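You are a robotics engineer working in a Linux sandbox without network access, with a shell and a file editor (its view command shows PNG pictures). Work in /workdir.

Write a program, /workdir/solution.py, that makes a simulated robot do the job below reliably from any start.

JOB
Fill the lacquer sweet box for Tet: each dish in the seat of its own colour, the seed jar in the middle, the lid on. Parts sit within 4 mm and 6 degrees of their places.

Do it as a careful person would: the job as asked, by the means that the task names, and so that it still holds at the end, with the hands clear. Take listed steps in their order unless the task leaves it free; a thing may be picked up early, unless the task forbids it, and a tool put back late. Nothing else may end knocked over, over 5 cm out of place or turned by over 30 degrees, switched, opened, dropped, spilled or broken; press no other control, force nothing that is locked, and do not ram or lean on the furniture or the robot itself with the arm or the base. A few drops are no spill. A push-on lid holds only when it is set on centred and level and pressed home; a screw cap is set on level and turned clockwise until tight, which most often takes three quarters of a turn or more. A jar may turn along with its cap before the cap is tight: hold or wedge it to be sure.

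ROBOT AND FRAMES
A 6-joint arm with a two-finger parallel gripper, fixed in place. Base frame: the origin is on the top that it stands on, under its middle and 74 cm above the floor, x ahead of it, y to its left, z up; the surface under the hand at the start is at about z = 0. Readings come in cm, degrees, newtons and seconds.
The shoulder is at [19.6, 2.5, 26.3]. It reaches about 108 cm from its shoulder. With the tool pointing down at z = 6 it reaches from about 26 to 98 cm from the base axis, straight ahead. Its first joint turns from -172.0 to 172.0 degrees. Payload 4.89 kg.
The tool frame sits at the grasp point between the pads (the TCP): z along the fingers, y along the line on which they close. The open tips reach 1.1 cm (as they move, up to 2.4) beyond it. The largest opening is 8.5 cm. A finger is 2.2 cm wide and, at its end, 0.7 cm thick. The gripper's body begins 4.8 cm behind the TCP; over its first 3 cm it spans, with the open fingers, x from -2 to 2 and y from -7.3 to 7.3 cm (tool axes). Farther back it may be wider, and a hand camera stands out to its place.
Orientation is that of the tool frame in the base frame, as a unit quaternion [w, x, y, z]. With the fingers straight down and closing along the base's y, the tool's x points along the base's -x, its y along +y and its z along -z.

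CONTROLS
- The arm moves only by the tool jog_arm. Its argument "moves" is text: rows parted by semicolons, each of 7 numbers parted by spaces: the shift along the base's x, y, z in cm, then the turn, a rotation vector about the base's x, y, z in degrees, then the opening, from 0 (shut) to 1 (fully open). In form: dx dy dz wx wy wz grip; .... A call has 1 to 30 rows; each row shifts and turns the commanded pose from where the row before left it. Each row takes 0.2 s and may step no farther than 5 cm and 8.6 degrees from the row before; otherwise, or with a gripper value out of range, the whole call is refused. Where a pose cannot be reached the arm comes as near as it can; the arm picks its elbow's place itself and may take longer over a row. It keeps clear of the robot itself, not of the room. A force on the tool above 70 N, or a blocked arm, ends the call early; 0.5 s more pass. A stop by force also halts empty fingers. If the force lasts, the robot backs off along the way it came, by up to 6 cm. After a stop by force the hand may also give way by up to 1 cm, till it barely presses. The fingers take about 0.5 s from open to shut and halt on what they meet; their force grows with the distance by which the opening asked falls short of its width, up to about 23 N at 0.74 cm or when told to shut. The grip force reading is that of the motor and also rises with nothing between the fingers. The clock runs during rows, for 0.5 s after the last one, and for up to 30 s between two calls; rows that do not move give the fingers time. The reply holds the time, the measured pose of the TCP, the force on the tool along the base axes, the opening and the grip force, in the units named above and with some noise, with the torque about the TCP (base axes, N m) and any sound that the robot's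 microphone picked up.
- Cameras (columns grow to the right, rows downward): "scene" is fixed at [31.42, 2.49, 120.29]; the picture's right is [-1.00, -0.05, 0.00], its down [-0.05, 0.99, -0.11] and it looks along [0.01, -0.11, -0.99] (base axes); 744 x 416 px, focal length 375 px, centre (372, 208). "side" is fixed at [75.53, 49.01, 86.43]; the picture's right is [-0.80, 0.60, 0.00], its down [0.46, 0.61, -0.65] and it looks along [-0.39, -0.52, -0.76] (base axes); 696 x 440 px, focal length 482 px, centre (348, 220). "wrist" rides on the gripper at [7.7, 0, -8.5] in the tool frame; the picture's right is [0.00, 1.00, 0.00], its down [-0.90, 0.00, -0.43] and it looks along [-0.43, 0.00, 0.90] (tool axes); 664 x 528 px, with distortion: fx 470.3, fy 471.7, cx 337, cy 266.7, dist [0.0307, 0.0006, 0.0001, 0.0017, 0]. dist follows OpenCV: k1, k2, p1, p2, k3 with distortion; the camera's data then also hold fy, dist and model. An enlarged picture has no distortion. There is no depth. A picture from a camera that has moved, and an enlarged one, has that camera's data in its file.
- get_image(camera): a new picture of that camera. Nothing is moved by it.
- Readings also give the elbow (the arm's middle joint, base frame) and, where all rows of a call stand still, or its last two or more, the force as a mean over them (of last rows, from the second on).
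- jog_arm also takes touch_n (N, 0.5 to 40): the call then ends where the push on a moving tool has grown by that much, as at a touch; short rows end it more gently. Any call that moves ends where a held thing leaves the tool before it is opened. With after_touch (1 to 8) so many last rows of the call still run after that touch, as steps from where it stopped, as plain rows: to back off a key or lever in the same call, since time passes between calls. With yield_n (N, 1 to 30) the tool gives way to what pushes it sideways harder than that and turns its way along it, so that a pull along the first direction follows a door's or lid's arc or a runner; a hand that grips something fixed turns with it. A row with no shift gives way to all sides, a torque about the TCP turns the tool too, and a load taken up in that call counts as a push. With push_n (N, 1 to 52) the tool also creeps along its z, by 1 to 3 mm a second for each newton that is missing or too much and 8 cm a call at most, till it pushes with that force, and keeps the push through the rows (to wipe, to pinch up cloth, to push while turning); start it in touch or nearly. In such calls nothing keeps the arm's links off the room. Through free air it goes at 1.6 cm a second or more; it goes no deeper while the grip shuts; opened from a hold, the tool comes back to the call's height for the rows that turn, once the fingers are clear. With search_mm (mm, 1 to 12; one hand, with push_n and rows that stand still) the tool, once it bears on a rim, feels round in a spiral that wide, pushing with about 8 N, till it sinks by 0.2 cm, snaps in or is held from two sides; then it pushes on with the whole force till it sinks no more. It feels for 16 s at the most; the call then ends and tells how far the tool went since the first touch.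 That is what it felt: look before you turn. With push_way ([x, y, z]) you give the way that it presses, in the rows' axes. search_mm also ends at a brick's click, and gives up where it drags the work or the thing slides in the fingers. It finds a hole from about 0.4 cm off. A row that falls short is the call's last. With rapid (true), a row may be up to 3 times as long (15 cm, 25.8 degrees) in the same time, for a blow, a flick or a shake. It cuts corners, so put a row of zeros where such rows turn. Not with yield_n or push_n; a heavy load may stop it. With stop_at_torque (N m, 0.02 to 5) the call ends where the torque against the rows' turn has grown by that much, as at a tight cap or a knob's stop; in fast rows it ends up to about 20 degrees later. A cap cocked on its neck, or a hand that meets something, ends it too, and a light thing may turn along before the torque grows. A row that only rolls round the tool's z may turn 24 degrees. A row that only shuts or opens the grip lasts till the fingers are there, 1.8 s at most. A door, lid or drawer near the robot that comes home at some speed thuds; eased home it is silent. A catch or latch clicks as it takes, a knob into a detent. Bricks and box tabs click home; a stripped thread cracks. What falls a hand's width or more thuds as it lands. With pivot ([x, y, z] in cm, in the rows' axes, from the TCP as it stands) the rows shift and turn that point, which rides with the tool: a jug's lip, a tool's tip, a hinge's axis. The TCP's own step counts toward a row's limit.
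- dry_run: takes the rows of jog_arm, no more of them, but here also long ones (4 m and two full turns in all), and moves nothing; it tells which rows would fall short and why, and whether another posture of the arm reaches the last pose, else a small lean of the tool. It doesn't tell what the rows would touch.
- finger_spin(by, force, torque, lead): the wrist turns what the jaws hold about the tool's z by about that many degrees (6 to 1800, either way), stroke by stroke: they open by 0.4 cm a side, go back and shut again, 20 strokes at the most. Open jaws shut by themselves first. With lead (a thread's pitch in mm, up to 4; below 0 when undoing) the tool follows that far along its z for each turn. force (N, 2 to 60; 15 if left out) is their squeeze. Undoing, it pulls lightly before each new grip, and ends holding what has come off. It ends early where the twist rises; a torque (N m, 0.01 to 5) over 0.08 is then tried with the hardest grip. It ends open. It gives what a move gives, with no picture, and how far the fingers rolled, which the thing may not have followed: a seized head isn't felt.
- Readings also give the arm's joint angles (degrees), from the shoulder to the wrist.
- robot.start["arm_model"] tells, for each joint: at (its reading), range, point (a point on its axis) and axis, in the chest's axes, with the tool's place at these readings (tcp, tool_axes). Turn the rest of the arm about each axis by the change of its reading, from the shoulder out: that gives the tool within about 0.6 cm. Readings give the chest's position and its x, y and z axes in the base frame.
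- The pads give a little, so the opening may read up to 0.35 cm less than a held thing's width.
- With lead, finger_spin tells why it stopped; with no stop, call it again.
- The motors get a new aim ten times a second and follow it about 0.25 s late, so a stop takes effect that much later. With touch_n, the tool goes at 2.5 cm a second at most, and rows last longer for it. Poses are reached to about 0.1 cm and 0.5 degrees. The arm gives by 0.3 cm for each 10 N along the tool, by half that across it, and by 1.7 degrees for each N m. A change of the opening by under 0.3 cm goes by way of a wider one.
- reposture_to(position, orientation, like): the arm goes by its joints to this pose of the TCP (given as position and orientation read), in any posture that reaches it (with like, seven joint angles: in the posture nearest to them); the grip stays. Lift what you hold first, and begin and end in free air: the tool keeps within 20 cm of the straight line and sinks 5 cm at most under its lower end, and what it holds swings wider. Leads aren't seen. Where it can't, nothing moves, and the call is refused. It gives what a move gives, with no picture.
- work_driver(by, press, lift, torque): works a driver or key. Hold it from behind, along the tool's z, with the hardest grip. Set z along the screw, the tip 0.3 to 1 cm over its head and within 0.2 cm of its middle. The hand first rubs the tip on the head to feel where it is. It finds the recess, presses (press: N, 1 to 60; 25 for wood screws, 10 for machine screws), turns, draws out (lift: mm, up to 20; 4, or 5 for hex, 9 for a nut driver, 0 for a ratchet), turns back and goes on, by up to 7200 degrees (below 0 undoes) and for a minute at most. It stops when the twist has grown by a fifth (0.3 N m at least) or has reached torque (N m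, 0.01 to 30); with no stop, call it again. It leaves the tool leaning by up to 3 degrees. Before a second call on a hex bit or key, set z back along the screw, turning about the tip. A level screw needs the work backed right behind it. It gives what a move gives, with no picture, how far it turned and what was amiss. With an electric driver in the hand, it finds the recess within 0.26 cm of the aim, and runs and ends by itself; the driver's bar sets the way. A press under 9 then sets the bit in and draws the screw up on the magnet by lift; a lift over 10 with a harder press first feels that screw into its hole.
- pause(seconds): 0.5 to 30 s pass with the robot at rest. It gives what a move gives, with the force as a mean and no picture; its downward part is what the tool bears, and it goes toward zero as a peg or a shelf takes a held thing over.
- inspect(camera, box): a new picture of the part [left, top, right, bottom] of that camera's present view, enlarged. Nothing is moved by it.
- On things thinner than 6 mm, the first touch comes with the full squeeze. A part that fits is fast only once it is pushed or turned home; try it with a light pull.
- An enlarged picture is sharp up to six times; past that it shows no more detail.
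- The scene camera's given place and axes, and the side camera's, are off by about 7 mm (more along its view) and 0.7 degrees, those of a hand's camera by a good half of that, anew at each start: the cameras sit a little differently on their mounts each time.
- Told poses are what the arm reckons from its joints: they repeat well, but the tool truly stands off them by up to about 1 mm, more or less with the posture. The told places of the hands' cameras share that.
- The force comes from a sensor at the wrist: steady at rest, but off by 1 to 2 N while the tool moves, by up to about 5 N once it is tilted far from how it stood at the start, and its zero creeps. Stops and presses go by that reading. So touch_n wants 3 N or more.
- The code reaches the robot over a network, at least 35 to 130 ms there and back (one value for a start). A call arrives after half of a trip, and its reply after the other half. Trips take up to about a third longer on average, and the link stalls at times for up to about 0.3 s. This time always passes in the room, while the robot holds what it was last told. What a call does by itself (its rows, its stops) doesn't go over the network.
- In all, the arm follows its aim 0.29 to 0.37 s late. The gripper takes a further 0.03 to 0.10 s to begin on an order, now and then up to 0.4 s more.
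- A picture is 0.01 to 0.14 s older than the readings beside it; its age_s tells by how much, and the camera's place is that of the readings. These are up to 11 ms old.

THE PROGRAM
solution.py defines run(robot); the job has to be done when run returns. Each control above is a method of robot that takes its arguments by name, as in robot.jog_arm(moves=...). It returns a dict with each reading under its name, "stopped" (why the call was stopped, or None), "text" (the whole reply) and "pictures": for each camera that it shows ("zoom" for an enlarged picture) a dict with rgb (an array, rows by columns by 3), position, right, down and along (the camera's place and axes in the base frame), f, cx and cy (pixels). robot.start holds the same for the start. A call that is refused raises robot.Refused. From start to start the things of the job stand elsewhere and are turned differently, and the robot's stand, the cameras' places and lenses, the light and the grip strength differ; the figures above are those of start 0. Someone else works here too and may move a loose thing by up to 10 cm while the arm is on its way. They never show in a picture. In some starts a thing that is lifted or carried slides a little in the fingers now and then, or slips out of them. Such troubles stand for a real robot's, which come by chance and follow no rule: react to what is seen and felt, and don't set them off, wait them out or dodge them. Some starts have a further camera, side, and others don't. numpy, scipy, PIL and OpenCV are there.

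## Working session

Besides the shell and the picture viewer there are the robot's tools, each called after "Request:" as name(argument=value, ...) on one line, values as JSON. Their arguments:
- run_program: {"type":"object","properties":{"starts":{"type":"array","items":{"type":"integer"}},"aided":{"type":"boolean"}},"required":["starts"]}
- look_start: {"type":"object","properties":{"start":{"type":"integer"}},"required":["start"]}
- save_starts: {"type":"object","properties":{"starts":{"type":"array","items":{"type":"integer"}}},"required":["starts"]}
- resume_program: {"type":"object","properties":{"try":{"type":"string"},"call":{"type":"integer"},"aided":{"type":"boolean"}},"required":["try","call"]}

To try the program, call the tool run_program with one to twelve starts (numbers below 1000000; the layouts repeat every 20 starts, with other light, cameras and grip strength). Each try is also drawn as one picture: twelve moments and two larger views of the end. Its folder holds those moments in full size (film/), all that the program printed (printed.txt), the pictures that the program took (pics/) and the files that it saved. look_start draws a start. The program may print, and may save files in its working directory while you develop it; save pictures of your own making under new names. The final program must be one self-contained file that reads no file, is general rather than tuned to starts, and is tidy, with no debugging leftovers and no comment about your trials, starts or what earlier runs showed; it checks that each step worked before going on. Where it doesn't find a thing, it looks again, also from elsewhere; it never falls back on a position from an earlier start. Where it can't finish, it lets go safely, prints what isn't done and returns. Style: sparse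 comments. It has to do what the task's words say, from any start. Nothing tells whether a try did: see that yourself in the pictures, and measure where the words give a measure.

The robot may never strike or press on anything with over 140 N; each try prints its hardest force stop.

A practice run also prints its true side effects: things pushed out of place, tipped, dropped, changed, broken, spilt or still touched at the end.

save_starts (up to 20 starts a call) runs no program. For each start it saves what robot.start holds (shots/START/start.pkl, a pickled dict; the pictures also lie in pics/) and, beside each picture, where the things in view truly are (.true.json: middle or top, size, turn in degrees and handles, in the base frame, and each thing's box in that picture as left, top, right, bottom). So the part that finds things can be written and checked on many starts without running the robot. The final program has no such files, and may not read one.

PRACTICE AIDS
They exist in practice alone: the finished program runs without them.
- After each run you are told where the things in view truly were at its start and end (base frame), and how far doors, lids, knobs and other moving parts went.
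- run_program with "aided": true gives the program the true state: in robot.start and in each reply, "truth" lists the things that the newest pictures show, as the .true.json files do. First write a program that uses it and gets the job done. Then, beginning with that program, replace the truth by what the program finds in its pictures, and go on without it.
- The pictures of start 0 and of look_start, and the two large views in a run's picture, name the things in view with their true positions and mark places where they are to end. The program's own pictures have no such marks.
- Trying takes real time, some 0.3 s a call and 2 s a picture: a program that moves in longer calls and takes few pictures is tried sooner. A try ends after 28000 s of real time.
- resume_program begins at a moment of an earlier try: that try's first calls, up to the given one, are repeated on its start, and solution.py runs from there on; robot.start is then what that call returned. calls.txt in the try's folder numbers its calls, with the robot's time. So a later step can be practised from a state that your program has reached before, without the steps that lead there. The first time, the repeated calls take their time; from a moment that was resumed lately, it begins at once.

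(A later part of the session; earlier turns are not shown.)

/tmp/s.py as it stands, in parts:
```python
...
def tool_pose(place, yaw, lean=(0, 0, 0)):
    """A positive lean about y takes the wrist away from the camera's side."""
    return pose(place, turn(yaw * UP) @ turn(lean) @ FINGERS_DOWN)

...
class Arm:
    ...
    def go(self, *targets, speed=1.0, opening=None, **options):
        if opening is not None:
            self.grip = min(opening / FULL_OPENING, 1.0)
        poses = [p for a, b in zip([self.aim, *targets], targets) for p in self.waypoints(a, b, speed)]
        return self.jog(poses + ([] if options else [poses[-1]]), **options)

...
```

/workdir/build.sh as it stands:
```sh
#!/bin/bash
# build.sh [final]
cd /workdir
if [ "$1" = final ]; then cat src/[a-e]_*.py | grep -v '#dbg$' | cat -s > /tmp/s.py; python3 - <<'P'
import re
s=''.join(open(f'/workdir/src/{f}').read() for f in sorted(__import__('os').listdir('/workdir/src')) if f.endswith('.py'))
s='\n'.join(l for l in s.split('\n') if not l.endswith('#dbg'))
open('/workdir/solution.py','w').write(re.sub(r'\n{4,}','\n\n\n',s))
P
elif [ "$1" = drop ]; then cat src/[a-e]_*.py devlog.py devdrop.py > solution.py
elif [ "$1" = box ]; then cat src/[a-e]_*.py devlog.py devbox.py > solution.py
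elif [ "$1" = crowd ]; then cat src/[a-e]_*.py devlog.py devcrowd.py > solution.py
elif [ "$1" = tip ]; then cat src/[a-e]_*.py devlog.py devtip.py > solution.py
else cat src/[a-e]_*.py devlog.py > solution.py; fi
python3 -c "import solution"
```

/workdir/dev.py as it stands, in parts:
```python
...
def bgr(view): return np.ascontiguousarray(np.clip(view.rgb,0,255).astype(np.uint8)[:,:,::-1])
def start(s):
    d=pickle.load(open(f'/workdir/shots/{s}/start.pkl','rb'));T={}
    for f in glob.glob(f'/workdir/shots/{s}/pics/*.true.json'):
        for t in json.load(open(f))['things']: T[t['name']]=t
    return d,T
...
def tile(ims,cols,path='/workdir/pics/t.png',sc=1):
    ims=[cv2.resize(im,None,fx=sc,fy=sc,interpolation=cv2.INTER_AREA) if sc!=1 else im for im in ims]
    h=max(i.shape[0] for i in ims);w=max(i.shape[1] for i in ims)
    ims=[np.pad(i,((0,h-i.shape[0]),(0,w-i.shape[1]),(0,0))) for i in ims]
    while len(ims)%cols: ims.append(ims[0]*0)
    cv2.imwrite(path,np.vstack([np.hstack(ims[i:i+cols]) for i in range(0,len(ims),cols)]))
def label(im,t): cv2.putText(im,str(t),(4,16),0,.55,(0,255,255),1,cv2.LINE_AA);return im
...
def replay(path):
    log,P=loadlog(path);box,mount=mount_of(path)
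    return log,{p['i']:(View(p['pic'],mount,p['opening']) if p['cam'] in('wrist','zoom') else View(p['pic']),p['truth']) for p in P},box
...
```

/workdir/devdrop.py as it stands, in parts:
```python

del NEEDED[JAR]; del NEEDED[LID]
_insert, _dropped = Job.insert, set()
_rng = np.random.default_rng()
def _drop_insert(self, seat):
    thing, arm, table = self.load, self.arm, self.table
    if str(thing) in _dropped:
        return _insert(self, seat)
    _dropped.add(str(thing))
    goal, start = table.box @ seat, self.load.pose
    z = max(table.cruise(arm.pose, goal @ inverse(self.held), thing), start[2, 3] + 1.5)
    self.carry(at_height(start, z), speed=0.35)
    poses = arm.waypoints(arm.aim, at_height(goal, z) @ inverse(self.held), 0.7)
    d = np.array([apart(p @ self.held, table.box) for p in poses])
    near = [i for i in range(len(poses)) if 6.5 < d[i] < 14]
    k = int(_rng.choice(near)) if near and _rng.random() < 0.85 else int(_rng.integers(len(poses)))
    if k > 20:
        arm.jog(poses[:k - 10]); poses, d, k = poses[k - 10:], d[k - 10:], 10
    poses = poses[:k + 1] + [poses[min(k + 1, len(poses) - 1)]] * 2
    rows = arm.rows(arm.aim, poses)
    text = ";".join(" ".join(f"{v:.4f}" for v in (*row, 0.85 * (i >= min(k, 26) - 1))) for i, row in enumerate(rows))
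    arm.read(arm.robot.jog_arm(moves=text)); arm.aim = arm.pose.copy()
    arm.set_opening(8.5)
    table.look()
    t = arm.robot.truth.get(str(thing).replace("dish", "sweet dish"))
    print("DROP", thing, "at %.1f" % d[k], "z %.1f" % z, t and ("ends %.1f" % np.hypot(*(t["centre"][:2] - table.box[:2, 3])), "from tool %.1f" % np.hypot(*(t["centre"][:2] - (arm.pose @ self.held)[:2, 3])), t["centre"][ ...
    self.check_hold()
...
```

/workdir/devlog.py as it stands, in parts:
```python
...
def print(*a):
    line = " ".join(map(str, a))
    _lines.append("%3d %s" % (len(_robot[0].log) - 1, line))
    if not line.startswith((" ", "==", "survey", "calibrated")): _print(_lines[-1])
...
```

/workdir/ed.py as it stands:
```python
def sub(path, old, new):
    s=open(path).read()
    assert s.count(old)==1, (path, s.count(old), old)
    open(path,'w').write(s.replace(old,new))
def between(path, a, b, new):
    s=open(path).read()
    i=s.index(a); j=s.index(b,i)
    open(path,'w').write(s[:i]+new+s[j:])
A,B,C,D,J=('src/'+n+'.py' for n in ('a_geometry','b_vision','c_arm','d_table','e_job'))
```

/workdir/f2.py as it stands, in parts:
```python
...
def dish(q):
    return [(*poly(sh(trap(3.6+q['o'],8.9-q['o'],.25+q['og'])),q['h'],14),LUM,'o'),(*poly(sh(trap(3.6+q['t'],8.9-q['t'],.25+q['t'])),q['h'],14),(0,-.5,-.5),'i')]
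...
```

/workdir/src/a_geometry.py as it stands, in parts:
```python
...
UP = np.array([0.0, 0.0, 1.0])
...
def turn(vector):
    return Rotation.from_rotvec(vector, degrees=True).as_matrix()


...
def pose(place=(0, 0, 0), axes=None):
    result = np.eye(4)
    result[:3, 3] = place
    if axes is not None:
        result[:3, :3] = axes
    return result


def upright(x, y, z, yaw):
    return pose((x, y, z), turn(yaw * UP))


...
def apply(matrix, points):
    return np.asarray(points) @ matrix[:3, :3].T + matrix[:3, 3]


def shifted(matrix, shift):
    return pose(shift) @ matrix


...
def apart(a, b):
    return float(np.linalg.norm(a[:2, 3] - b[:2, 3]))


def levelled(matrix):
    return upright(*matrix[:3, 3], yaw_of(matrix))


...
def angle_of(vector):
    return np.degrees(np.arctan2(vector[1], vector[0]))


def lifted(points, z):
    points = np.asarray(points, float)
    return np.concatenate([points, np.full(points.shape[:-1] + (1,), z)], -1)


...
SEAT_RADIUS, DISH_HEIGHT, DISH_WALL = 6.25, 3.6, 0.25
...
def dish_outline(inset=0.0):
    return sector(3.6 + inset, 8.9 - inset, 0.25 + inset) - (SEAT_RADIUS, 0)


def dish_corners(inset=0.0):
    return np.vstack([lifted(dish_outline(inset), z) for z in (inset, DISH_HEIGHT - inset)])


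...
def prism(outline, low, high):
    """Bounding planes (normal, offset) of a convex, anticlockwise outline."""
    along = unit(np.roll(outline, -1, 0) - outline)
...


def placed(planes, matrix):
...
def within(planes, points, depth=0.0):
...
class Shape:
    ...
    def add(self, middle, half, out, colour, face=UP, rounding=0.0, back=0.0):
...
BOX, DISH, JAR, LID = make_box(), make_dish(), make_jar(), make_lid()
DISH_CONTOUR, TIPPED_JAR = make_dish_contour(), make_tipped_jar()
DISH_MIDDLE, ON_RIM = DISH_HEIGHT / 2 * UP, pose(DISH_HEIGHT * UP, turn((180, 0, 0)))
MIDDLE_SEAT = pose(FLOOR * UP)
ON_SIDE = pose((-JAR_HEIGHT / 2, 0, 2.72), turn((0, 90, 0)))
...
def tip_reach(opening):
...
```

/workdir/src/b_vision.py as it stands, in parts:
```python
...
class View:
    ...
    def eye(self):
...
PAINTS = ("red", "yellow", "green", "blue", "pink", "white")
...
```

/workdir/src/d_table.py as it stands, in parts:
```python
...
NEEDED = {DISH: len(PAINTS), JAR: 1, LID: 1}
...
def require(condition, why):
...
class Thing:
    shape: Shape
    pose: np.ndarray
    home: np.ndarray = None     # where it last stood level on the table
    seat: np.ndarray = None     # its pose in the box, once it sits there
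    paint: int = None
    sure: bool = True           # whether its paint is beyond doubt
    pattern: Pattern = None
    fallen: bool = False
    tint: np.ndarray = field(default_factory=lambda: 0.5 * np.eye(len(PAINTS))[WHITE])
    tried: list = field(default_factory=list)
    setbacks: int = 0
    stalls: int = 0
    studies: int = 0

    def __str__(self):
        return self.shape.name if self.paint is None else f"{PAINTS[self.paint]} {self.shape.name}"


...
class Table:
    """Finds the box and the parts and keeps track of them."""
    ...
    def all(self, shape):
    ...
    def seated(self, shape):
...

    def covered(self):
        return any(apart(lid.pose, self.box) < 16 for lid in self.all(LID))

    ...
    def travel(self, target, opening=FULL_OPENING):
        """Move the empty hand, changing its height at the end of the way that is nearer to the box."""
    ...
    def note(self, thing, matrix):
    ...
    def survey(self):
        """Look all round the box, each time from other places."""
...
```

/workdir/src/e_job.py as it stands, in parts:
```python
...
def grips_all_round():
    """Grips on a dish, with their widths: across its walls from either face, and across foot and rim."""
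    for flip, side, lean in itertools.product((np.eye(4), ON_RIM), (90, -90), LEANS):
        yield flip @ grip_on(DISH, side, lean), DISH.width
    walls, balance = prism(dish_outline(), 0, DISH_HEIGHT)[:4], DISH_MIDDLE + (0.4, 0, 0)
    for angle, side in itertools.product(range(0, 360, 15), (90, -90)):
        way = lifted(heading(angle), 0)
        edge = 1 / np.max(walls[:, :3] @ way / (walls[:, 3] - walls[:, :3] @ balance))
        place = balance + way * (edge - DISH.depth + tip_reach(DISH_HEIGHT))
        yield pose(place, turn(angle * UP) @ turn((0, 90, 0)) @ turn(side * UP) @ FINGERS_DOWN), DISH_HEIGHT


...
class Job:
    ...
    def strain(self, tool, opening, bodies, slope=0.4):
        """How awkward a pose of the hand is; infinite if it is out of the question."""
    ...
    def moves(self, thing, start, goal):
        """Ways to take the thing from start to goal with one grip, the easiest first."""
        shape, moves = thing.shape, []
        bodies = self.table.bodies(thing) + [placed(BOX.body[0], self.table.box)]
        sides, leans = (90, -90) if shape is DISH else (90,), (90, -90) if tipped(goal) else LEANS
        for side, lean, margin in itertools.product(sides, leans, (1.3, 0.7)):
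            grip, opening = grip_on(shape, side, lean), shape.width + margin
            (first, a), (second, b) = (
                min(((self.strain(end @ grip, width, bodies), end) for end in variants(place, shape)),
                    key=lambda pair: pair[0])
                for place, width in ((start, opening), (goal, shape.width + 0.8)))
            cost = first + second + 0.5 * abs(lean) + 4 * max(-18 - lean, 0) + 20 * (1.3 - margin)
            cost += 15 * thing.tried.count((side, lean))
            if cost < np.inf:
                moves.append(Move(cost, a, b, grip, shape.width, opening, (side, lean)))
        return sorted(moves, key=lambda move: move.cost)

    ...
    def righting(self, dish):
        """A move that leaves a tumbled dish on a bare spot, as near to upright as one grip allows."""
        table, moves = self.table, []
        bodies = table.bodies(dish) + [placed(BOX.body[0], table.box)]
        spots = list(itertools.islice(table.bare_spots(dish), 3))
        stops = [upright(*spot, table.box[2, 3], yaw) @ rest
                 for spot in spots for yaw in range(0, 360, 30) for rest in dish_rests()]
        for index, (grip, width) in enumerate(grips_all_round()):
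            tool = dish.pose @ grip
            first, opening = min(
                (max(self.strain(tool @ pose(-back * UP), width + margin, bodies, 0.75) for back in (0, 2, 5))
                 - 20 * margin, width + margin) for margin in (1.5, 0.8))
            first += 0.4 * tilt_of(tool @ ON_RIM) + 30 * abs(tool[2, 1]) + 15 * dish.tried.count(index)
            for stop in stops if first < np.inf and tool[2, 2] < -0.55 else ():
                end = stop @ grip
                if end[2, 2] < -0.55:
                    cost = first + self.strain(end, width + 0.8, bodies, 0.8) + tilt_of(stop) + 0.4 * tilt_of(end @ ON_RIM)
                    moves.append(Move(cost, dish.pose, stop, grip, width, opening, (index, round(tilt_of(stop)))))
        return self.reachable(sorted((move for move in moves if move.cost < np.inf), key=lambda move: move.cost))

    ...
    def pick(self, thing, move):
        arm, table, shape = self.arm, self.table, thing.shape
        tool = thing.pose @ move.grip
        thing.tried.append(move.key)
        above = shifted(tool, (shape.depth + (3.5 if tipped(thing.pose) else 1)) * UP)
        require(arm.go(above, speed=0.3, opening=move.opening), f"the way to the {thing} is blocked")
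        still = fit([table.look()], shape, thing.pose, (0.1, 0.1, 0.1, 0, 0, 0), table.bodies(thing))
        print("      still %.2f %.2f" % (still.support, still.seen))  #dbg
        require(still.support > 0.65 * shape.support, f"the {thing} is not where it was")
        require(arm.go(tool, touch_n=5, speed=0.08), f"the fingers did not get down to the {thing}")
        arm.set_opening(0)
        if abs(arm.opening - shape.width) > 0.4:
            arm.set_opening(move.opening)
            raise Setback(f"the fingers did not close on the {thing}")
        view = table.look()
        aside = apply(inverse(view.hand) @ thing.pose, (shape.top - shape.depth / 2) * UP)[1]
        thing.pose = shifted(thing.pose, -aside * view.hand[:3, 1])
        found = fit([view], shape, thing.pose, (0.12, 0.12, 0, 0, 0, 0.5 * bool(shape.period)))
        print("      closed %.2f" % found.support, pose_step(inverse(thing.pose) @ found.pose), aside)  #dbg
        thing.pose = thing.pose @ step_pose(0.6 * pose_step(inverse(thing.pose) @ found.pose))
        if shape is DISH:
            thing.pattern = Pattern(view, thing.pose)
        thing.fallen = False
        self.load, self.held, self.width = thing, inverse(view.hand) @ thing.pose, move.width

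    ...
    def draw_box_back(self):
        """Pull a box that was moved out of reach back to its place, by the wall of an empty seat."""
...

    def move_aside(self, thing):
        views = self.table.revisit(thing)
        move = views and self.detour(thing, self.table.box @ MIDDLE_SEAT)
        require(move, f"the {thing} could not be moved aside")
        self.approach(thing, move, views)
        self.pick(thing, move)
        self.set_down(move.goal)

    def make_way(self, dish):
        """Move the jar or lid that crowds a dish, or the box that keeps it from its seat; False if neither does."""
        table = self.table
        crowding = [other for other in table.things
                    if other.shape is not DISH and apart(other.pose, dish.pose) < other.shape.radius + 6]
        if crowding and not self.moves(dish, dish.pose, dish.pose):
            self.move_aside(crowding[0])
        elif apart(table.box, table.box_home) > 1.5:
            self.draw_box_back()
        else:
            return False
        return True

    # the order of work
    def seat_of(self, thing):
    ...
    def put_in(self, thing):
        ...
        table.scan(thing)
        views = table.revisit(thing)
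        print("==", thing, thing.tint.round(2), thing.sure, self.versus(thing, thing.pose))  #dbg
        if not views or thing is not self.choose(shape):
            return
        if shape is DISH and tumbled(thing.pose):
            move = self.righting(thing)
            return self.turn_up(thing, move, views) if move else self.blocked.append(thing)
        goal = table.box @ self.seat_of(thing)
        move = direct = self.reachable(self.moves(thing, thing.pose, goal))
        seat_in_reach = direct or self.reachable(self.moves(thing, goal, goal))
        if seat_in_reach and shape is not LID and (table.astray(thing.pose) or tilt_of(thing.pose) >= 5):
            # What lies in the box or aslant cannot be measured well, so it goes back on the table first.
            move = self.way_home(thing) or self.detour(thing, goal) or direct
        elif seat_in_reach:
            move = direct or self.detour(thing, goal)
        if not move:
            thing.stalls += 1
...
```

```bash
cd /workdir && cut -c1-200 runs/039_start8/trace.txt | head -120
```

```text
 14 calibrated 5 [41.33 -7.76 -0.05  0.    0.   39.84] [ 0.12  0.05  0.72 -0.35 -0.17 -0.01] 0.48
 14    seats [ 60 120 180 240 300   0] 0.85
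 38 survey [('lid', [29.4, 26.9, 0.9]), ('jar', [47.1, 12.5, -0.1]), ('dish', [52.3, -36.4, 0.3]), ('dish', [50.3, -51.1, 0.2]), ('dish', [36.0, -32.1, 0.5]), ('dish', [27.8, -40.8, 0.5]), ('dish', [1
 48       scan -151.53408657612547 1297
 50 == yellow dish [0.   1.93 0.06 0.   0.   0.5 ] True ('yell', array([-0.15, -0.27, -0.02, -0.58]))
 51    move True (90, -10) cost 15 6.6 clear 24.1
 54       measure yellow dish 0.37 1.00 [-0.61  0.11 -0.05 -0.   -0.   10.35]
 54 the yellow dish is not where it was
 56       box 0.37 0.96 [ 0.01  0.   -0.01]
 58 == yellow dish [0.   1.92 0.06 0.   0.   0.75] True ('yell', array([-0.1 , -0.3 ,  0.04, -0.23]))
 59    move True (90, -10) cost 44 6.0 clear 20.1
 62       measure yellow dish 0.95 1.00 [-0.07 -0.11 -0.06 -0.    0.   -0.01]
 62       levels [-0.83 -0.03] ['0.76']
 62       near ('yell', array([-0.01, -0.24, -0.05, -0.29]))
 64       felt yellow dish 0.06 True lean 10 ('yell', array([-0.01, -0.24, -0.05, -0.29])) [-1.3 -0.6  1.2]
 67       still 0.93 1.00
 68 the fingers did not get down to the yellow dish
 71       box 0.37 0.96 [ 0.02 -0.    0.01]
 73 == yellow dish [0.01 3.83 0.12 0.   0.   0.75] True ('yell', array([-0.03, -0.22,  0.06, -0.3 ]))
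 74    move True (90, 0) cost 46 6.0 clear 15.9
 77       measure yellow dish 0.95 1.00 [-0.03 -0.02 -0.12 -0.    0.    0.03]
 77       levels [-0.79  0.01] ['0.82']
 77       near ('yell', array([ 0.01, -0.22, -0.05, -0.32]))
 79       felt yellow dish 0.02 True lean 0 ('yell', array([ 0.01, -0.22, -0.05, -0.32])) [-0.7 -0.5  0.6]
 82       still 0.94 1.00
 83 the fingers did not get down to the yellow dish
 86       box 0.39 0.97 [-0.01  0.    0.05]
 88 == yellow dish [0.01 5.7  0.17 0.   0.   0.75] True ('yell', array([-0.05, -0.24,  0.06, -0.38]))
 89    move True (-90, 0) cost 60 6.0 clear 15.9
 93       measure yellow dish 0.85 1.00 [-0.   -0.09 -0.17 -0.    0.   -0.1 ]
 93       levels [-0.73  0.07] ['0.80']
 93       near ('yell', array([-0.01, -0.19, -0.05, -0.45]))
 95       felt yellow dish 0.04 True lean 0 ('yell', array([-0.01, -0.19, -0.05, -0.45])) [-0.4  0.   1.3]
 98       still 0.86 1.00
 99 the fingers did not get down to the yellow dish
102       box 0.37 0.97 [-0.03 -0.01 -0.03]
104 == yellow dish [0.02 7.39 0.21 0.   0.   0.75] True ('yell', array([-0.06, -0.26,  0.01, -0.28]))
105    move True (90, 0) cost 63 6.0 clear 15.8
108       measure yellow dish 0.95 1.00 [-0.06 -0.07 -0.05 -0.   -0.    0.01]
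108       levels [-0.81 -0.01] ['0.80']
108       near ('yell', array([ 0.01, -0.23, -0.05, -0.28]))
110       felt yellow dish 0.02 True lean 0 ('yell', array([ 0.01, -0.23, -0.05, -0.28])) [-0.8 -0.6  1.1]
113       still 0.94 1.00
114 the fingers did not get down to the yellow dish
117       box 0.35 0.96 [ 0.03  0.01 -0.02]
119 == yellow dish [0.02 9.25 0.27 0.   0.   0.75] True ('yell', array([-0.06, -0.24,  0.04, -0.24]))
120    move True (-90, 0) cost 76 6.0 clear 15.9
124       measure yellow dish 0.84 1.00 [-0.01 -0.07 -0.16  0.    0.   -0.26]
124       levels [-0.73  0.07] ['0.92']
124       near ('yell', array([-0.02, -0.2 , -0.05, -0.5 ]))
126       felt yellow dish 0.03 True lean 0 ('yell', array([-0.02, -0.2 , -0.05, -0.5 ])) [-0.5 -0.3  0.3]
129       still 0.85 1.00
130 the fingers did not get down to the yellow dish
133       box 0.37 0.97 [ 0.01 -0.03  0.01]
135 == yellow dish [ 0.03 10.94  0.31  0.    0.    0.75] True ('yell', array([-0.03, -0.23,  0.03, -0.26]))
136    move True (90, 0) cost 78 6.0 clear 15.9
139       measure yellow dish 0.95 1.00 [-0.01 -0.01 -0.06 -0.   -0.    0.03]
139       levels [-0.81 -0.01] ['0.88']
139       near ('yell', array([-0.03, -0.24, -0.05, -0.27]))
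141       felt yellow dish 0.04 True lean 0 ('yell', array([-0.03, -0.24, -0.05, -0.27])) [-0.5 -0.3  1.6]
144       still 0.94 1.00
145 the fingers did not get down to the yellow dish
148       box 0.36 0.96 [-0.02 -0.01 -0.  ]
150 == yellow dish [ 0.04 12.81  0.36  0.    0.    0.75] True ('yell', array([-0.02, -0.23,  0.06, -0.36]))
151    move True (-90, 0) cost 89 6.0 clear 15.9
155       measure yellow dish 0.84 1.00 [-0.   -0.04 -0.18  0.    0.   -0.17]
155       levels [-0.73  0.07] ['0.92']
155       near ('yell', array([-0.  , -0.22, -0.05, -0.52]))
157       felt yellow dish 0.04 True lean 0 ('yell', array([-0.  , -0.22, -0.05, -0.52])) [-0.7  0.1  1.3]
160       still 0.92 1.00
161 the fingers did not get down to the yellow dish
164       box 0.38 0.97 [-0.01  0.02  0.03]
174       scan -123.37331137365278 1554
176 == green dish [0.   0.06 6.52 0.   0.   0.5 ] True ('gree', array([-0.11, -0.44, -0.26,  0.06]))
177    move True (90, 0) cost 16 6.6 clear 11.0
180       measure green dish 0.72 1.00 [-0.12 -0.23  0.26 -0.    0.    0.09]
180       levels [-0.84 -0.04] ['0.65']
180       near ('gree', array([ 0.03, -0.24, -0.05,  0.17]))
182       felt green dish 0.03 True lean 0 ('gree', array([ 0.03, -0.24, -0.05,  0.17])) [-0.2  0.   1.1]
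185       still 0.70 1.00
188       closed 0.70 [-0.05 -0.08 -0.   -0.   -0.   -0.01] -0.00119198370893371
192 DROP green dish at 15.0 z 6.5 ('ends 13.3', 'from tool 4.8', 2.6, 'tilt', 162, [0.0, 5.1])
192 the green dish slipped from the fingers
194       box 0.38 0.94 [-0.01  0.03 -0.02]
200       hunt 18 ('0.50', array([ 44.65, -14.08,   2.16,   0.  ,  -0.  , -19.56]))
200 == green dish [0.   0.31 7.14 0.   0.   0.5 ] True ('gree', array([ -4.72,   0.83,  -0.4 , -72.45]))
203 == red dish [2.51 0.   0.   0.   0.32 0.5 ] True ('red ', array([-0.07, -0.58, -0.28, -0.3 ]))
204    move True (-90, 0) cost 3 6.6 clear 25.9
207       measure red dish 0.87 1.00 [-0.29  0.12  0.2   0.   -0.    0.07]
207       levels [-0.77  0.03] ['0.83']
207       near ('red ', array([ 0.04, -0.28, -0.05, -0.21]))
209       felt red dish 0.02 True lean 0 ('red ', array([ 0.04, -0.28, -0.05, -0.21])) [-0.8 -0.1  0.9]
212       still 0.88 1.00
215       closed 0.86 [ 0.04  0.02 -0.    0.   -0.   -0.09] -0.03482311648412645
219 DROP red dish at 8.5 z 6.7 ('ends 6.1', 'from tool 2.0', 4.6, 'tilt', 15, [1.5, 7.7])
219 the red dish slipped from the fingers
221       box 0.43 0.85 [ 0.01 -0.03 -0.01]
227       hunt 22 ('0.82', array([ 39.97, -14.29,   2.85, -14.17,   8.45, -47.94]))
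227 == red dish [3.41 0.   0.   0.   0.51 0.5 ] True ('red ', array([-0.02, -0.2 , -0.02, -0.26]))
229    move False (90, 0) cost 3 6.6 clear 27.1
232       near ('red ', array([-0.02, -0.22, -0.01, -0.42]))
234       still 0.79 1.00
237       closed 0.79 [-0.04 -0.07 -0.   -0.    0.   -0.21] 0.013008021799053771
241       down [-0.01 -0.06  0.96 -0.17 -0.05  0.08] [-0.9 -0.7  1. ]
246 == red dish [4.27 0.   0.   0.   0.6  0.5 ] True ('red ', array([-0.14, -0.57, -0.33,  0.14]))
247    move True (-90, 0) cost 3 6.6 clear 25.8
250       measure red dish 0.87 1.00 [-0.33  0.12  0.28  0.    0.    0.  ]
250       levels [-0.79  0.01] ['0.85']
250       near ('red ', array([-0.03, -0.23, -0.05,  0.16]))
252       felt red dish 0.04 True lean 0 ('red ', array([-0.03, -0.23, -0.05,  0.16])) [-0.7  0.2  1.3]
255       still 0.89 1.00
258       closed 0.85 [ 0.04  0.04 -0.    0.   -0.    0.13] 0.02875918923868013
262       held 0.86 1.02 [ 0.01 -0.   -0.01  0.    0.   -0.  ] 5.28
262       box 0.33 0.32 [0.01 0.03 0.01]
265       held 0.85 1.01 [ 0.01 -0.   -0.01  0.    0.   -0.  ] 5.28
265       box 0.30 0.26 [ 0.    0.02 -0.06]
267       down [ 0.01 -0.01 -0.05 -0.   -0.05  0.28] [-0.4  0.9  6.8]
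271       felt red dish 0.04 True lean 0 ('red ', array([-0.04, -0.16, -0.05, -0.21])) [-0.5 -0.3  1.3]
274       box 0.29 0.40 [-0.   -0.02  0.02]
284       scan -92.38346667558014 1147
```

```bash
cd /workdir && grep -n "survey" runs/039_start8/trace.txt | cut -c1-400; python3 t43.py 039_start8 65 69 | cut -c1-260; cat > t93.py <<'E'
from dev import *
log,V,box=replay('039_start8')
ks=[50,54,58,62,67,73]
for k in ks:
    print(k,{n[:4]:(np.round(t['centre'],1).tolist(),t['yaw']) for n,t in V[k][1].items() if 'dish' in n and n[:4] in('yell','pink','whit','gree')})
tile([label(bgr(V[k][0]),k) for k in ks],3,sc=0.7)
E
python3 t93.py
```

```text
3: 38 survey [('lid', [29.4, 26.9, 0.9]), ('jar', [47.1, 12.5, -0.1]), ('dish', [52.3, -36.4, 0.3]), ('dish', [50.3, -51.1, 0.2]), ('dish', [36.0, -32.1, 0.5]), ('dish', [27.8, -40.8, 0.5]), ('dish', [19.2, -33.0, 0.8]), ('dish', [26.2, -51.1, 0.6])]
65 5 [0.01 0.06 1.92] None 122.0 [21.34, -39.85, 8.62] [-0.7, -0.9, 0.1] 4.52 | None | []
66 3 [ 0.    0.   -1.31] None 123.3 [21.34, -39.85, 7.32] [-1.4, -0.6, 0.6] 6.01 | None | []
68 10 [ 0.02  0.02 -2.44] 5 125.7 [21.33, -39.88, 5.77] [-0.7, -0.4, 1.5] 6.01 | stopped in row 8: the force on the tool changed by as much as was asked; the commanded pose now lies on the row's line, as far along as the tool got | []
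69 7 [0.   0.   4.74] None 127.7 [21.32, -39.83, 10.51] [-0.9, -0.7, -0.3] 6.01 | None | []
50 {'whit': ([52.4, -36.3, 1.8], 117.0), 'gree': ([26.5, -50.5, 2.6], -99.0), 'pink': ([28.1, -40.1, 2.6], 81.0), 'yell': ([19.4, -32.7, 2.6], -109.0)}
54 {'whit': ([52.4, -36.3, 1.8], 117.0), 'gree': ([26.5, -50.5, 2.6], -99.0), 'pink': ([28.1, -40.1, 2.6], 81.0), 'yell': ([21.3, -40.0, 2.6], -109.0)}
58 {'whit': ([52.4, -36.3, 1.8], 117.0), 'gree': ([26.5, -50.5, 2.6], -99.0), 'pink': ([28.1, -40.1, 2.6], 81.0), 'yell': ([21.3, -40.0, 2.6], -109.0)}
62 {'whit': ([52.4, -36.3, 1.8], 117.0), 'gree': ([26.5, -50.5, 2.6], -99.0), 'pink': ([28.1, -40.1, 2.6], 81.0), 'yell': ([21.3, -40.0, 2.6], -109.0)}
67 {'whit': ([52.4, -36.3, 1.8], 117.0), 'gree': ([26.5, -50.5, 2.6], -99.0), 'pink': ([28.1, -40.1, 2.6], 81.0), 'yell': ([21.3, -40.0, 2.6], -109.0)}
73 {'whit': ([52.4, -36.3, 1.8], 117.0), 'gree': ([26.5, -50.5, 2.6], -99.0), 'pink': ([28.1, -40.1, 2.6], 81.0), 'yell': ([21.3, -40.0, 2.6], -109.0)}
```

View /workdir/pics/t.png

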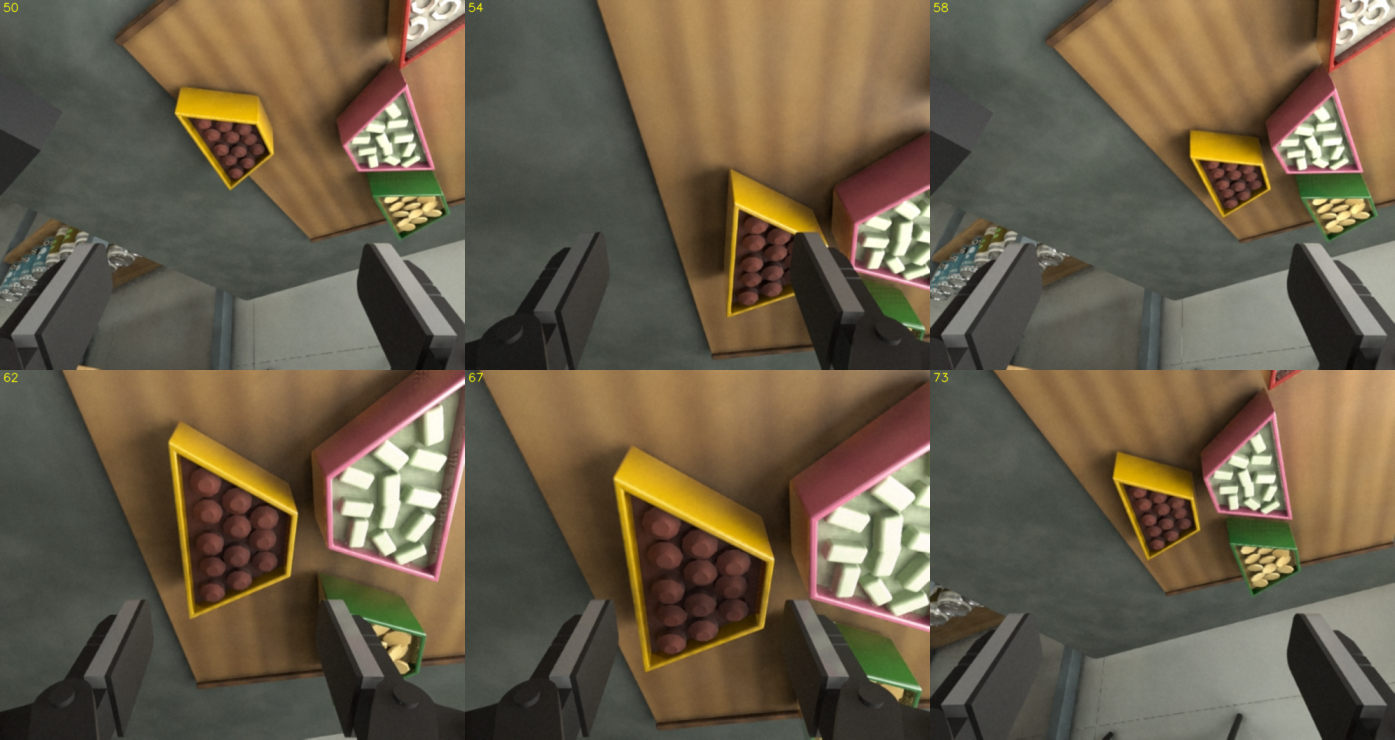

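```bash
cd /workdir && grep -n "pink\|Not in\|survey" runs/039_start8/trace.txt | cut -c1-200; for i in 83 99 114; do python3 t43.py 039_start8 $i $i | cut -c1-120; done; cat devcrowd.py; grep -n "== " runs/039_start8/trace.txt | tail -12 | cut -c1-150
```

```text
3: 38 survey [('lid', [29.4, 26.9, 0.9]), ('jar', [47.1, 12.5, -0.1]), ('dish', [52.3, -36.4, 0.3]), ('dish', [50.3, -51.1, 0.2]), ('dish', [36.0, -32.1, 0.5]), ('dish', [27.8, -40.8, 0.5]), ('dish', 
154:355 == pink dish [5.96 0.   0.   0.   7.72 0.5 ] True ('pink', array([-0.12, -0.54, -0.25,  0.38]))
163:359 Not in place: yellow dish, green dish, blue dish, pink dish, white dish, jar, lid
83 10 [ 0.   -0.06 -2.48] 5 154.4 [21.28, -40.07, 5.68] [-1.2, 0.2, 1.7] 6.01 | stopped in row 9: the force on the tool 
99 10 [ 0.02 -0.02 -2.56] 5 187.8 [21.29, -39.99, 5.65] [-0.7, 0.9, 0.3] 6.03 | stopped in row 9: the force on the tool 
114 10 [-0.02 -0.01 -2.5 ] 5 216.9 [21.33, -40.05, 5.67] [-0.5, 0.3, 1.6] 6.03 | stopped in row 9: the force on the tool

_put_in, _done = Job.put_in, []
def _crowd_put_in(self, thing):
    if not _done:
        _done.append(1)
        table = self.table
        for shape, reach in ((LID, 2.65 + 1.4 + 10.4), (JAR, 2.65 + 1.3 + 2.75)):
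            other = table.all(shape)[0]
            for dish, side in itertools.product(sorted(table.all(DISH), key=lambda d: apart(d.pose, table.box)), (0, 180)):
                spot = at_height(dish.pose @ upright(0, 0, 0, side) @ pose((reach, 0, 0)), 0)
                if apart(spot, table.box) < 12.3 + shape.radius or table.outside(spot[:2, 3]) > (2 if shape is JAR else 6) or any(
                        apart(spot, o.pose) < o.shape.radius + shape.radius for o in table.things if o not in (dish, other)):
                    continue
                views = table.revisit(dish)
                spot = at_height(dish.pose @ upright(0, 0, 0, side) @ pose((reach, 0, 0)), 0)
                views = table.revisit(other)
                move = self.reachable(self.moves(other, other.pose, spot))
                if move:
                    self.approach(other, move, views); self.pick(other, move); self.set_down(move.goal)
                    print("CROWDED", dish, "by", other, pose_step(spot)[[0, 1]], pose_step(dish.pose)[[0, 1, 5]])
                    return
    return _put_in(self, thing)
Job.put_in = _crowd_put_in
_aside = Job.move_aside
def _told(self, thing):
    print("ASIDE from", pose_step(thing.pose)[[0, 1, 5]])
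    _aside(self, thing)
    print("ASIDE to", pose_step(thing.pose)[[0, 1, 5]])
Job.move_aside = _told
64:150 == yellow dish [ 0.04 12.81  0.36  0.    0.    0.75] True ('yell', array([-0.02, -0.23,  0.06, -0.36]))
74:176 == green dish [0.   0.06 6.52 0.   0.   0.5 ] True ('gree', array([-0.11, -0.44, -0.26,  0.06]))
86:200 == green dish [0.   0.31 7.14 0.   0.   0.5 ] True ('gree', array([ -4.72,   0.83,  -0.4 , -72.45]))
87:203 == red dish [2.51 0.   0.   0.   0.32 0.5 ] True ('red ', array([-0.07, -0.58, -0.28, -0.3 ]))
99:227 == red dish [3.41 0.   0.   0.   0.51 0.5 ] True ('red ', array([-0.02, -0.2 , -0.02, -0.26]))
105:246 == red dish [4.27 0.   0.   0.   0.6  0.5 ] True ('red ', array([-0.14, -0.57, -0.33,  0.14]))
121:286 == blue dish [0.   0.   0.   1.42 0.   0.5 ] True ('blue', array([ 0.02, -0.32, -0.08, -0.69]))
133:310 == blue dish [0.   0.   0.   1.84 0.   0.5 ] True ('red ', array([  5.  ,  -2.7 ,  -0.32, -60.02]))
140:327 == blue dish [0.   0.   0.   1.84 0.   0.5 ] True ('red ', array([  5.03,  -2.71,  -0.34, -59.92]))
141:329 == white dish [0.  0.  0.  0.  0.  0.5] True ('whit', array([ 0.01, -0.26,  0.03,  0.39]))
153:353 == white dish [0.  0.  0.  0.  0.  0.5] True ('blue', array([  -2.31,    7.81,   -0.7 , -150.82]))
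154:355 == pink dish [5.96 0.   0.   0.   7.72 0.5 ] True ('pink', array([-0.12, -0.54, -0.25,  0.38]))
```

```bash
cd /workdir && cat > e2.py <<'E'
from ed import *
sub(A,'''DISH_MIDDLE, ON_RIM = DISH_HEIGHT / 2 * UP, pose(DISH_HEIGHT * UP, turn((180, 0, 0)))
''','''DISH_MIDDLE, DISH_BALANCE = lifted([(0, 0), (0.4, 0)], DISH_HEIGHT / 2)
ON_RIM = pose(DISH_HEIGHT * UP, turn((180, 0, 0)))
''')
sub(J,'''    walls, balance = prism(dish_outline(), 0, DISH_HEIGHT)[:4], DISH_MIDDLE + (0.4, 0, 0)
''','''    walls = prism(dish_outline(), 0, DISH_HEIGHT)[:4]
''')
sub(J,'''        edge = 1 / np.max(walls[:, :3] @ way / (walls[:, 3] - walls[:, :3] @ balance))
        place = balance + way''','''        edge = 1 / np.max(walls[:, :3] @ way / (walls[:, 3] - walls[:, :3] @ DISH_BALANCE))
        place = DISH_BALANCE + way''')
sub(D,'''    fallen: bool = False
''','''    fallen: bool = False
    jammed: bool = False        # whether the fingers last found no room beside it
''')
sub(D,'''    def covered(self):
''','''    def obstacles(self, without):
        return self.bodies(without) + [placed(BOX.body[0], self.box)]

    def covered(self):
''')
sub(J,'''        shape, moves = thing.shape, []
        bodies = self.table.bodies(thing) + [placed(BOX.body[0], self.table.box)]
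''','''        shape, bodies, moves = thing.shape, self.table.obstacles(thing), []
''')
sub(J,'''        table, moves = self.table, []
        bodies = table.bodies(dish) + [placed(BOX.body[0], table.box)]
''','''        table, bodies, moves = self.table, self.table.obstacles(dish), []
''')
sub(J,'''        require(arm.go(tool, touch_n=5, speed=0.08), f"the fingers did not get down to the {thing}")
''','''        thing.jammed = not arm.go(tool, touch_n=5, speed=0.08)
        require(not thing.jammed, f"the fingers did not get down to the {thing}")
''')
sub(J,'''    def move_aside(self, thing):
''','''    def push_free(self, dish):
        """Push a dish, by one of its walls, to where the fingers have more room; False if there is no such push."""
        arm, table, bodies, pushes = self.arm, self.table, self.table.obstacles(dish), []

        def awkwardness(place):
            return min((move.cost for move in self.moves(dish, place, place)), default=np.inf)
        for wall, side in itertools.product(DISH.body[0][:4], (0, 180)):
            out = wall[:3]
            place = DISH_BALANCE + out * (wall[3] - out @ DISH_BALANCE + 1.9) + (tip_reach(0) - 0.3) * UP
            tool = levelled(dish.pose) @ tool_pose(place, angle_of(out) + side)
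            shift = -levelled(dish.pose)[:3, :3] @ out
            end = shifted(dish.pose, 3.5 * shift)
            if (awkwardness(end) + 15 < awkwardness(dish.pose)
                    and not any(within(planes, apply(end, dish_corners(0.1))).any() for planes in bodies)):
                ends = tool, shifted(tool, 4.3 * shift)
                pushes.append((awkwardness(end) + sum(self.strain(at, 0, bodies) for at in ends), *ends, end))
        cost, first, last, end = min(pushes, key=lambda push: push[0], default=[np.inf] * 4)
        print("PUSH", dish, "%.0f" % awkwardness(dish.pose), [round(p[0]) for p in pushes if p[0] < np.inf])  #dbg
        dish.jammed = False
        if cost == np.inf:
            return False
        table.travel(shifted(first, 6 * UP), 0)
        require(arm.go(first, touch_n=5, speed=0.1), f"the fingers did not get down beside the {dish}")
        arm.go(last, touch_n=8, speed=0.1)
        table.note(dish, end)
        arm.go(shifted(arm.aim, 0.2 * (first - last)[:3, 3]), speed=0.2)
        arm.go(shifted(arm.aim, 6 * UP), speed=0.3)
        return True

    def move_aside(self, thing):
''')
sub(J,'''        """Move the jar or lid that crowds a dish, or the box that keeps it from its seat; False if neither does."""
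''','''        """Part a dish from what crowds it, or move the box that keeps it from its seat; False if neither helps."""
''')
sub(J,'''            self.move_aside(crowding[0])
        elif apart(table.box, table.box_home) > 1.5:
            self.draw_box_back()
        else:
            return False
        return True
''','''            self.move_aside(crowding[0])
        elif not self.push_free(dish):
            if apart(table.box, table.box_home) < 1.5:
                return False
            self.draw_box_back()
        return True
''')
sub(J,'''        goal = table.box @ self.seat_of(thing)
        move = direct''','''        if shape is DISH and thing.jammed and self.push_free(thing):
            return
        goal = table.box @ self.seat_of(thing)
        move = direct''')
E
python3 e2.py && sed -i 's/^del NEEDED\[JAR\]; del NEEDED\[LID\]$/NEEDED[JAR] = NEEDED[LID] = 0/' devdrop.py && ./build.sh && head -3 devdrop.py && sed -n 50,60p runs/039_start8/calls.txt | cut -c1-100
```

```text
NEEDED[JAR] = NEEDED[LID] = 0
_insert, _dropped = Job.insert, set()
50 91.3 s get_image
51 92.3 s dry_run
52 95.6 s jog_arm
53 98.7 s jog_arm
54 98.8 s get_image
55 103.6 s jog_arm
56 103.7 s get_image
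57 108.2 s jog_arm
58 108.3 s get_image
59 109.4 s dry_run
60 112.7 s jog_arm
```

Request:
resume_program(try="039_start8", call=55, aided=true)

```text
start 8: the program ran to its end; ended at 703 s after 330 calls; force stops 0; side effects: none; picture: runs/041_start8/film.png
truly, at the start (base frame, cm): lacquer sweet box middle [41.4, -7.5, 1.6], turned -170.0 degrees; blue sweet dish middle [50.4, -50.8, 1.8], turned -38.0 degrees; red sweet dish middle [36.1, -31.5, 2.6], turned 4.0 degrees; white sweet dish middle [52.4, -36.3, 1.8], turned 117.0 degrees; green sweet dish middle [26.5, -50.5, 2.6], turned -99.0 degrees; pink sweet dish middle [28.1, -40.1, 2.6], turned 81.0 degrees; yellow sweet dish middle [19.4, -32.7, 2.6], turned -109.0 degrees; seed jar middle [47.1, 12.6, 2.8], turned 148.0 degrees; lacquer lid middle [29.4, 27.1, 5.4], turned 86.0 degrees; racket charging dock middle [7.0, -64.0, 30.1], turned -180.0 degrees; bamboo board middle [27.6, -40.0, 0.6], turned 81.0 degrees; mosquito racket middle [7.0, -64.0, 50.9], turned 180.0 degrees
truly, at the end (base frame, cm): lacquer sweet box middle [41.4, -7.5, 1.6], turned -170.0 degrees; blue sweet dish middle [42.4, -13.8, 3.4], turned 10.0 degrees; red sweet dish middle [40.2, -1.4, 3.4], turned -171.0 degrees; white sweet dish middle [46.1, -3.5, 3.4], turned 129.0 degrees; green sweet dish middle [36.6, -11.6, 3.4], turned -50.0 degrees; pink sweet dish middle [47.3, -9.6, 3.4], turned 70.0 degrees; yellow sweet dish middle [35.6, -5.4, 3.4], turned -110.0 degrees; seed jar middle [41.3, -7.6, 4.4], turned 98.0 degrees; lacquer lid middle [41.3, -7.6, 6.2], turned -50.0 degrees; bamboo board middle [28.9, 25.2, 0.6], turned 91.0 degrees; bamboo board middle [27.6, -40.1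, 0.6], turned 81.0 degrees
truly, parts that move: racket key slides from 0 (shut) to 2 (open) mm: -0 at the start, -0 to -0 on the way, -0 at the end
 59 the fingers did not get down to the yellow dish
 64 PUSH yellow dish inf [51, 42, 48]
330 The box is filled and closed.
real 668 s cpu 42 s
```

```bash
cd /workdir && python3 - <<'E'
from ed import *
sub('devdrop.py','''    k = int(_rng.choice(near)) if near and _rng.random() < 0.85 else int(_rng.integers(len(poses)))
''','''    k = int(_rng.choice(near)) if near and _rng.random() < 0.8 else int(_rng.integers(min(3, len(poses))))
''')
open('devdrop.py','a').write('''
_stage, _find = Job.stage, Table.find_box
_limit = [2]
def _short_stage(self):
    return None if len(self.table.seated(DISH)) >= _limit[0] else _stage(self)
Job.stage = _short_stage
def _find_and_inject(self):
    _find(self)
    if self.robot.start["time"] > 1:
        _limit[0] = 1
        for name, t in self.robot.truth.items():
            if "dish" in name and t["tilt"] > 22:
                paint = PAINTS.index(name.split()[0])
                dish = Thing(DISH, upright(t["centre"][0] + 4, t["centre"][1] + 4, 0.4, 0), paint=paint, fallen=True)
                dish.tint = dish.tint + 5 * np.eye(6)[paint]
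                self.things.append(dish); _dropped.add(str(dish))
                self.survey()
                NEEDED[DISH] = len(self.all(DISH))
                Job.choose = lambda job, shape: dish if dish in job.table.things and dish.setbacks < 6 and dish not in job.blocked else None
Table.find_box = _find_and_inject
''')
E
./build.sh drop; sed -n 68,76p runs/040_start1/calls.txt
```

```text
68 122.5 s jog_arm
69 125.1 s jog_arm
70 126.7 s jog_arm
71 126.9 s get_image
72 132.5 s jog_arm
73 132.6 s get_image
74 138.9 s jog_arm
75 139.1 s get_image
76 143.3 s jog_arm
```

Request:
resume_program(try="040_start1", call=71, aided=true)

```text
start 1: the program ran to its end; ended at 439 s after 121 calls; force stops 0; side effects: none; picture: runs/042_start1/film.png
truly, at the start (base frame, cm): lacquer sweet box middle [33.0, -8.0, 1.6], turned 90.0 degrees; blue sweet dish middle [51.5, -49.1, 1.8], turned 168.0 degrees; red sweet dish middle [52.2, -38.6, 1.8], turned 178.0 degrees; white sweet dish middle [55.0, -23.3, 1.8], turned 110.0 degrees; green sweet dish middle [21.2, -53.4, 2.6], turned -129.0 degrees; pink sweet dish middle [18.0, -39.8, 2.6], turned -163.0 degrees; yellow sweet dish middle [28.2, -33.0, 2.6], turned -92.0 degrees; seed jar middle [48.1, -1.0, 2.8], turned 8.0 degrees; lacquer lid middle [31.3, 27.0, 5.4], turned 83.0 degrees; bamboo board middle [29.7, 23.6, 0.6], turned 83.0 degrees
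truly, at the end (base frame, cm): lacquer sweet box middle [33.0, -8.0, 1.6], turned 90.0 degrees; blue sweet dish middle [26.8, -8.0, 3.4], turned -90.0 degrees; red sweet dish middle [52.2, -38.6, 1.8], turned 178.0 degrees; white sweet dish middle [55.0, -23.3, 1.8], turned 110.0 degrees; green sweet dish middle [21.2, -53.4, 2.6], turned -129.0 degrees; pink sweet dish middle [18.0, -39.8, 2.6], turned -163.0 degrees; yellow sweet dish middle [28.2, -33.0, 2.6], turned -92.0 degrees; seed jar middle [48.1, -1.0, 2.8], turned 8.0 degrees; lacquer lid middle [31.3, 27.0, 5.4], turned 83.0 degrees; bamboo board middle [29.7, 23.6, 0.6], turned 83.0 degrees; bamboo board middle [27.4, -43.5, 0.6], turned 88.0 degrees
 81 TURNED blue dish 169 (171, 'err 0.4') (43, 105) 5.3 -> 0
121 Not in place: red dish, yellow dish, green dish, pink dish, white dish, jar, lid
real 363 s cpu 80 s
```

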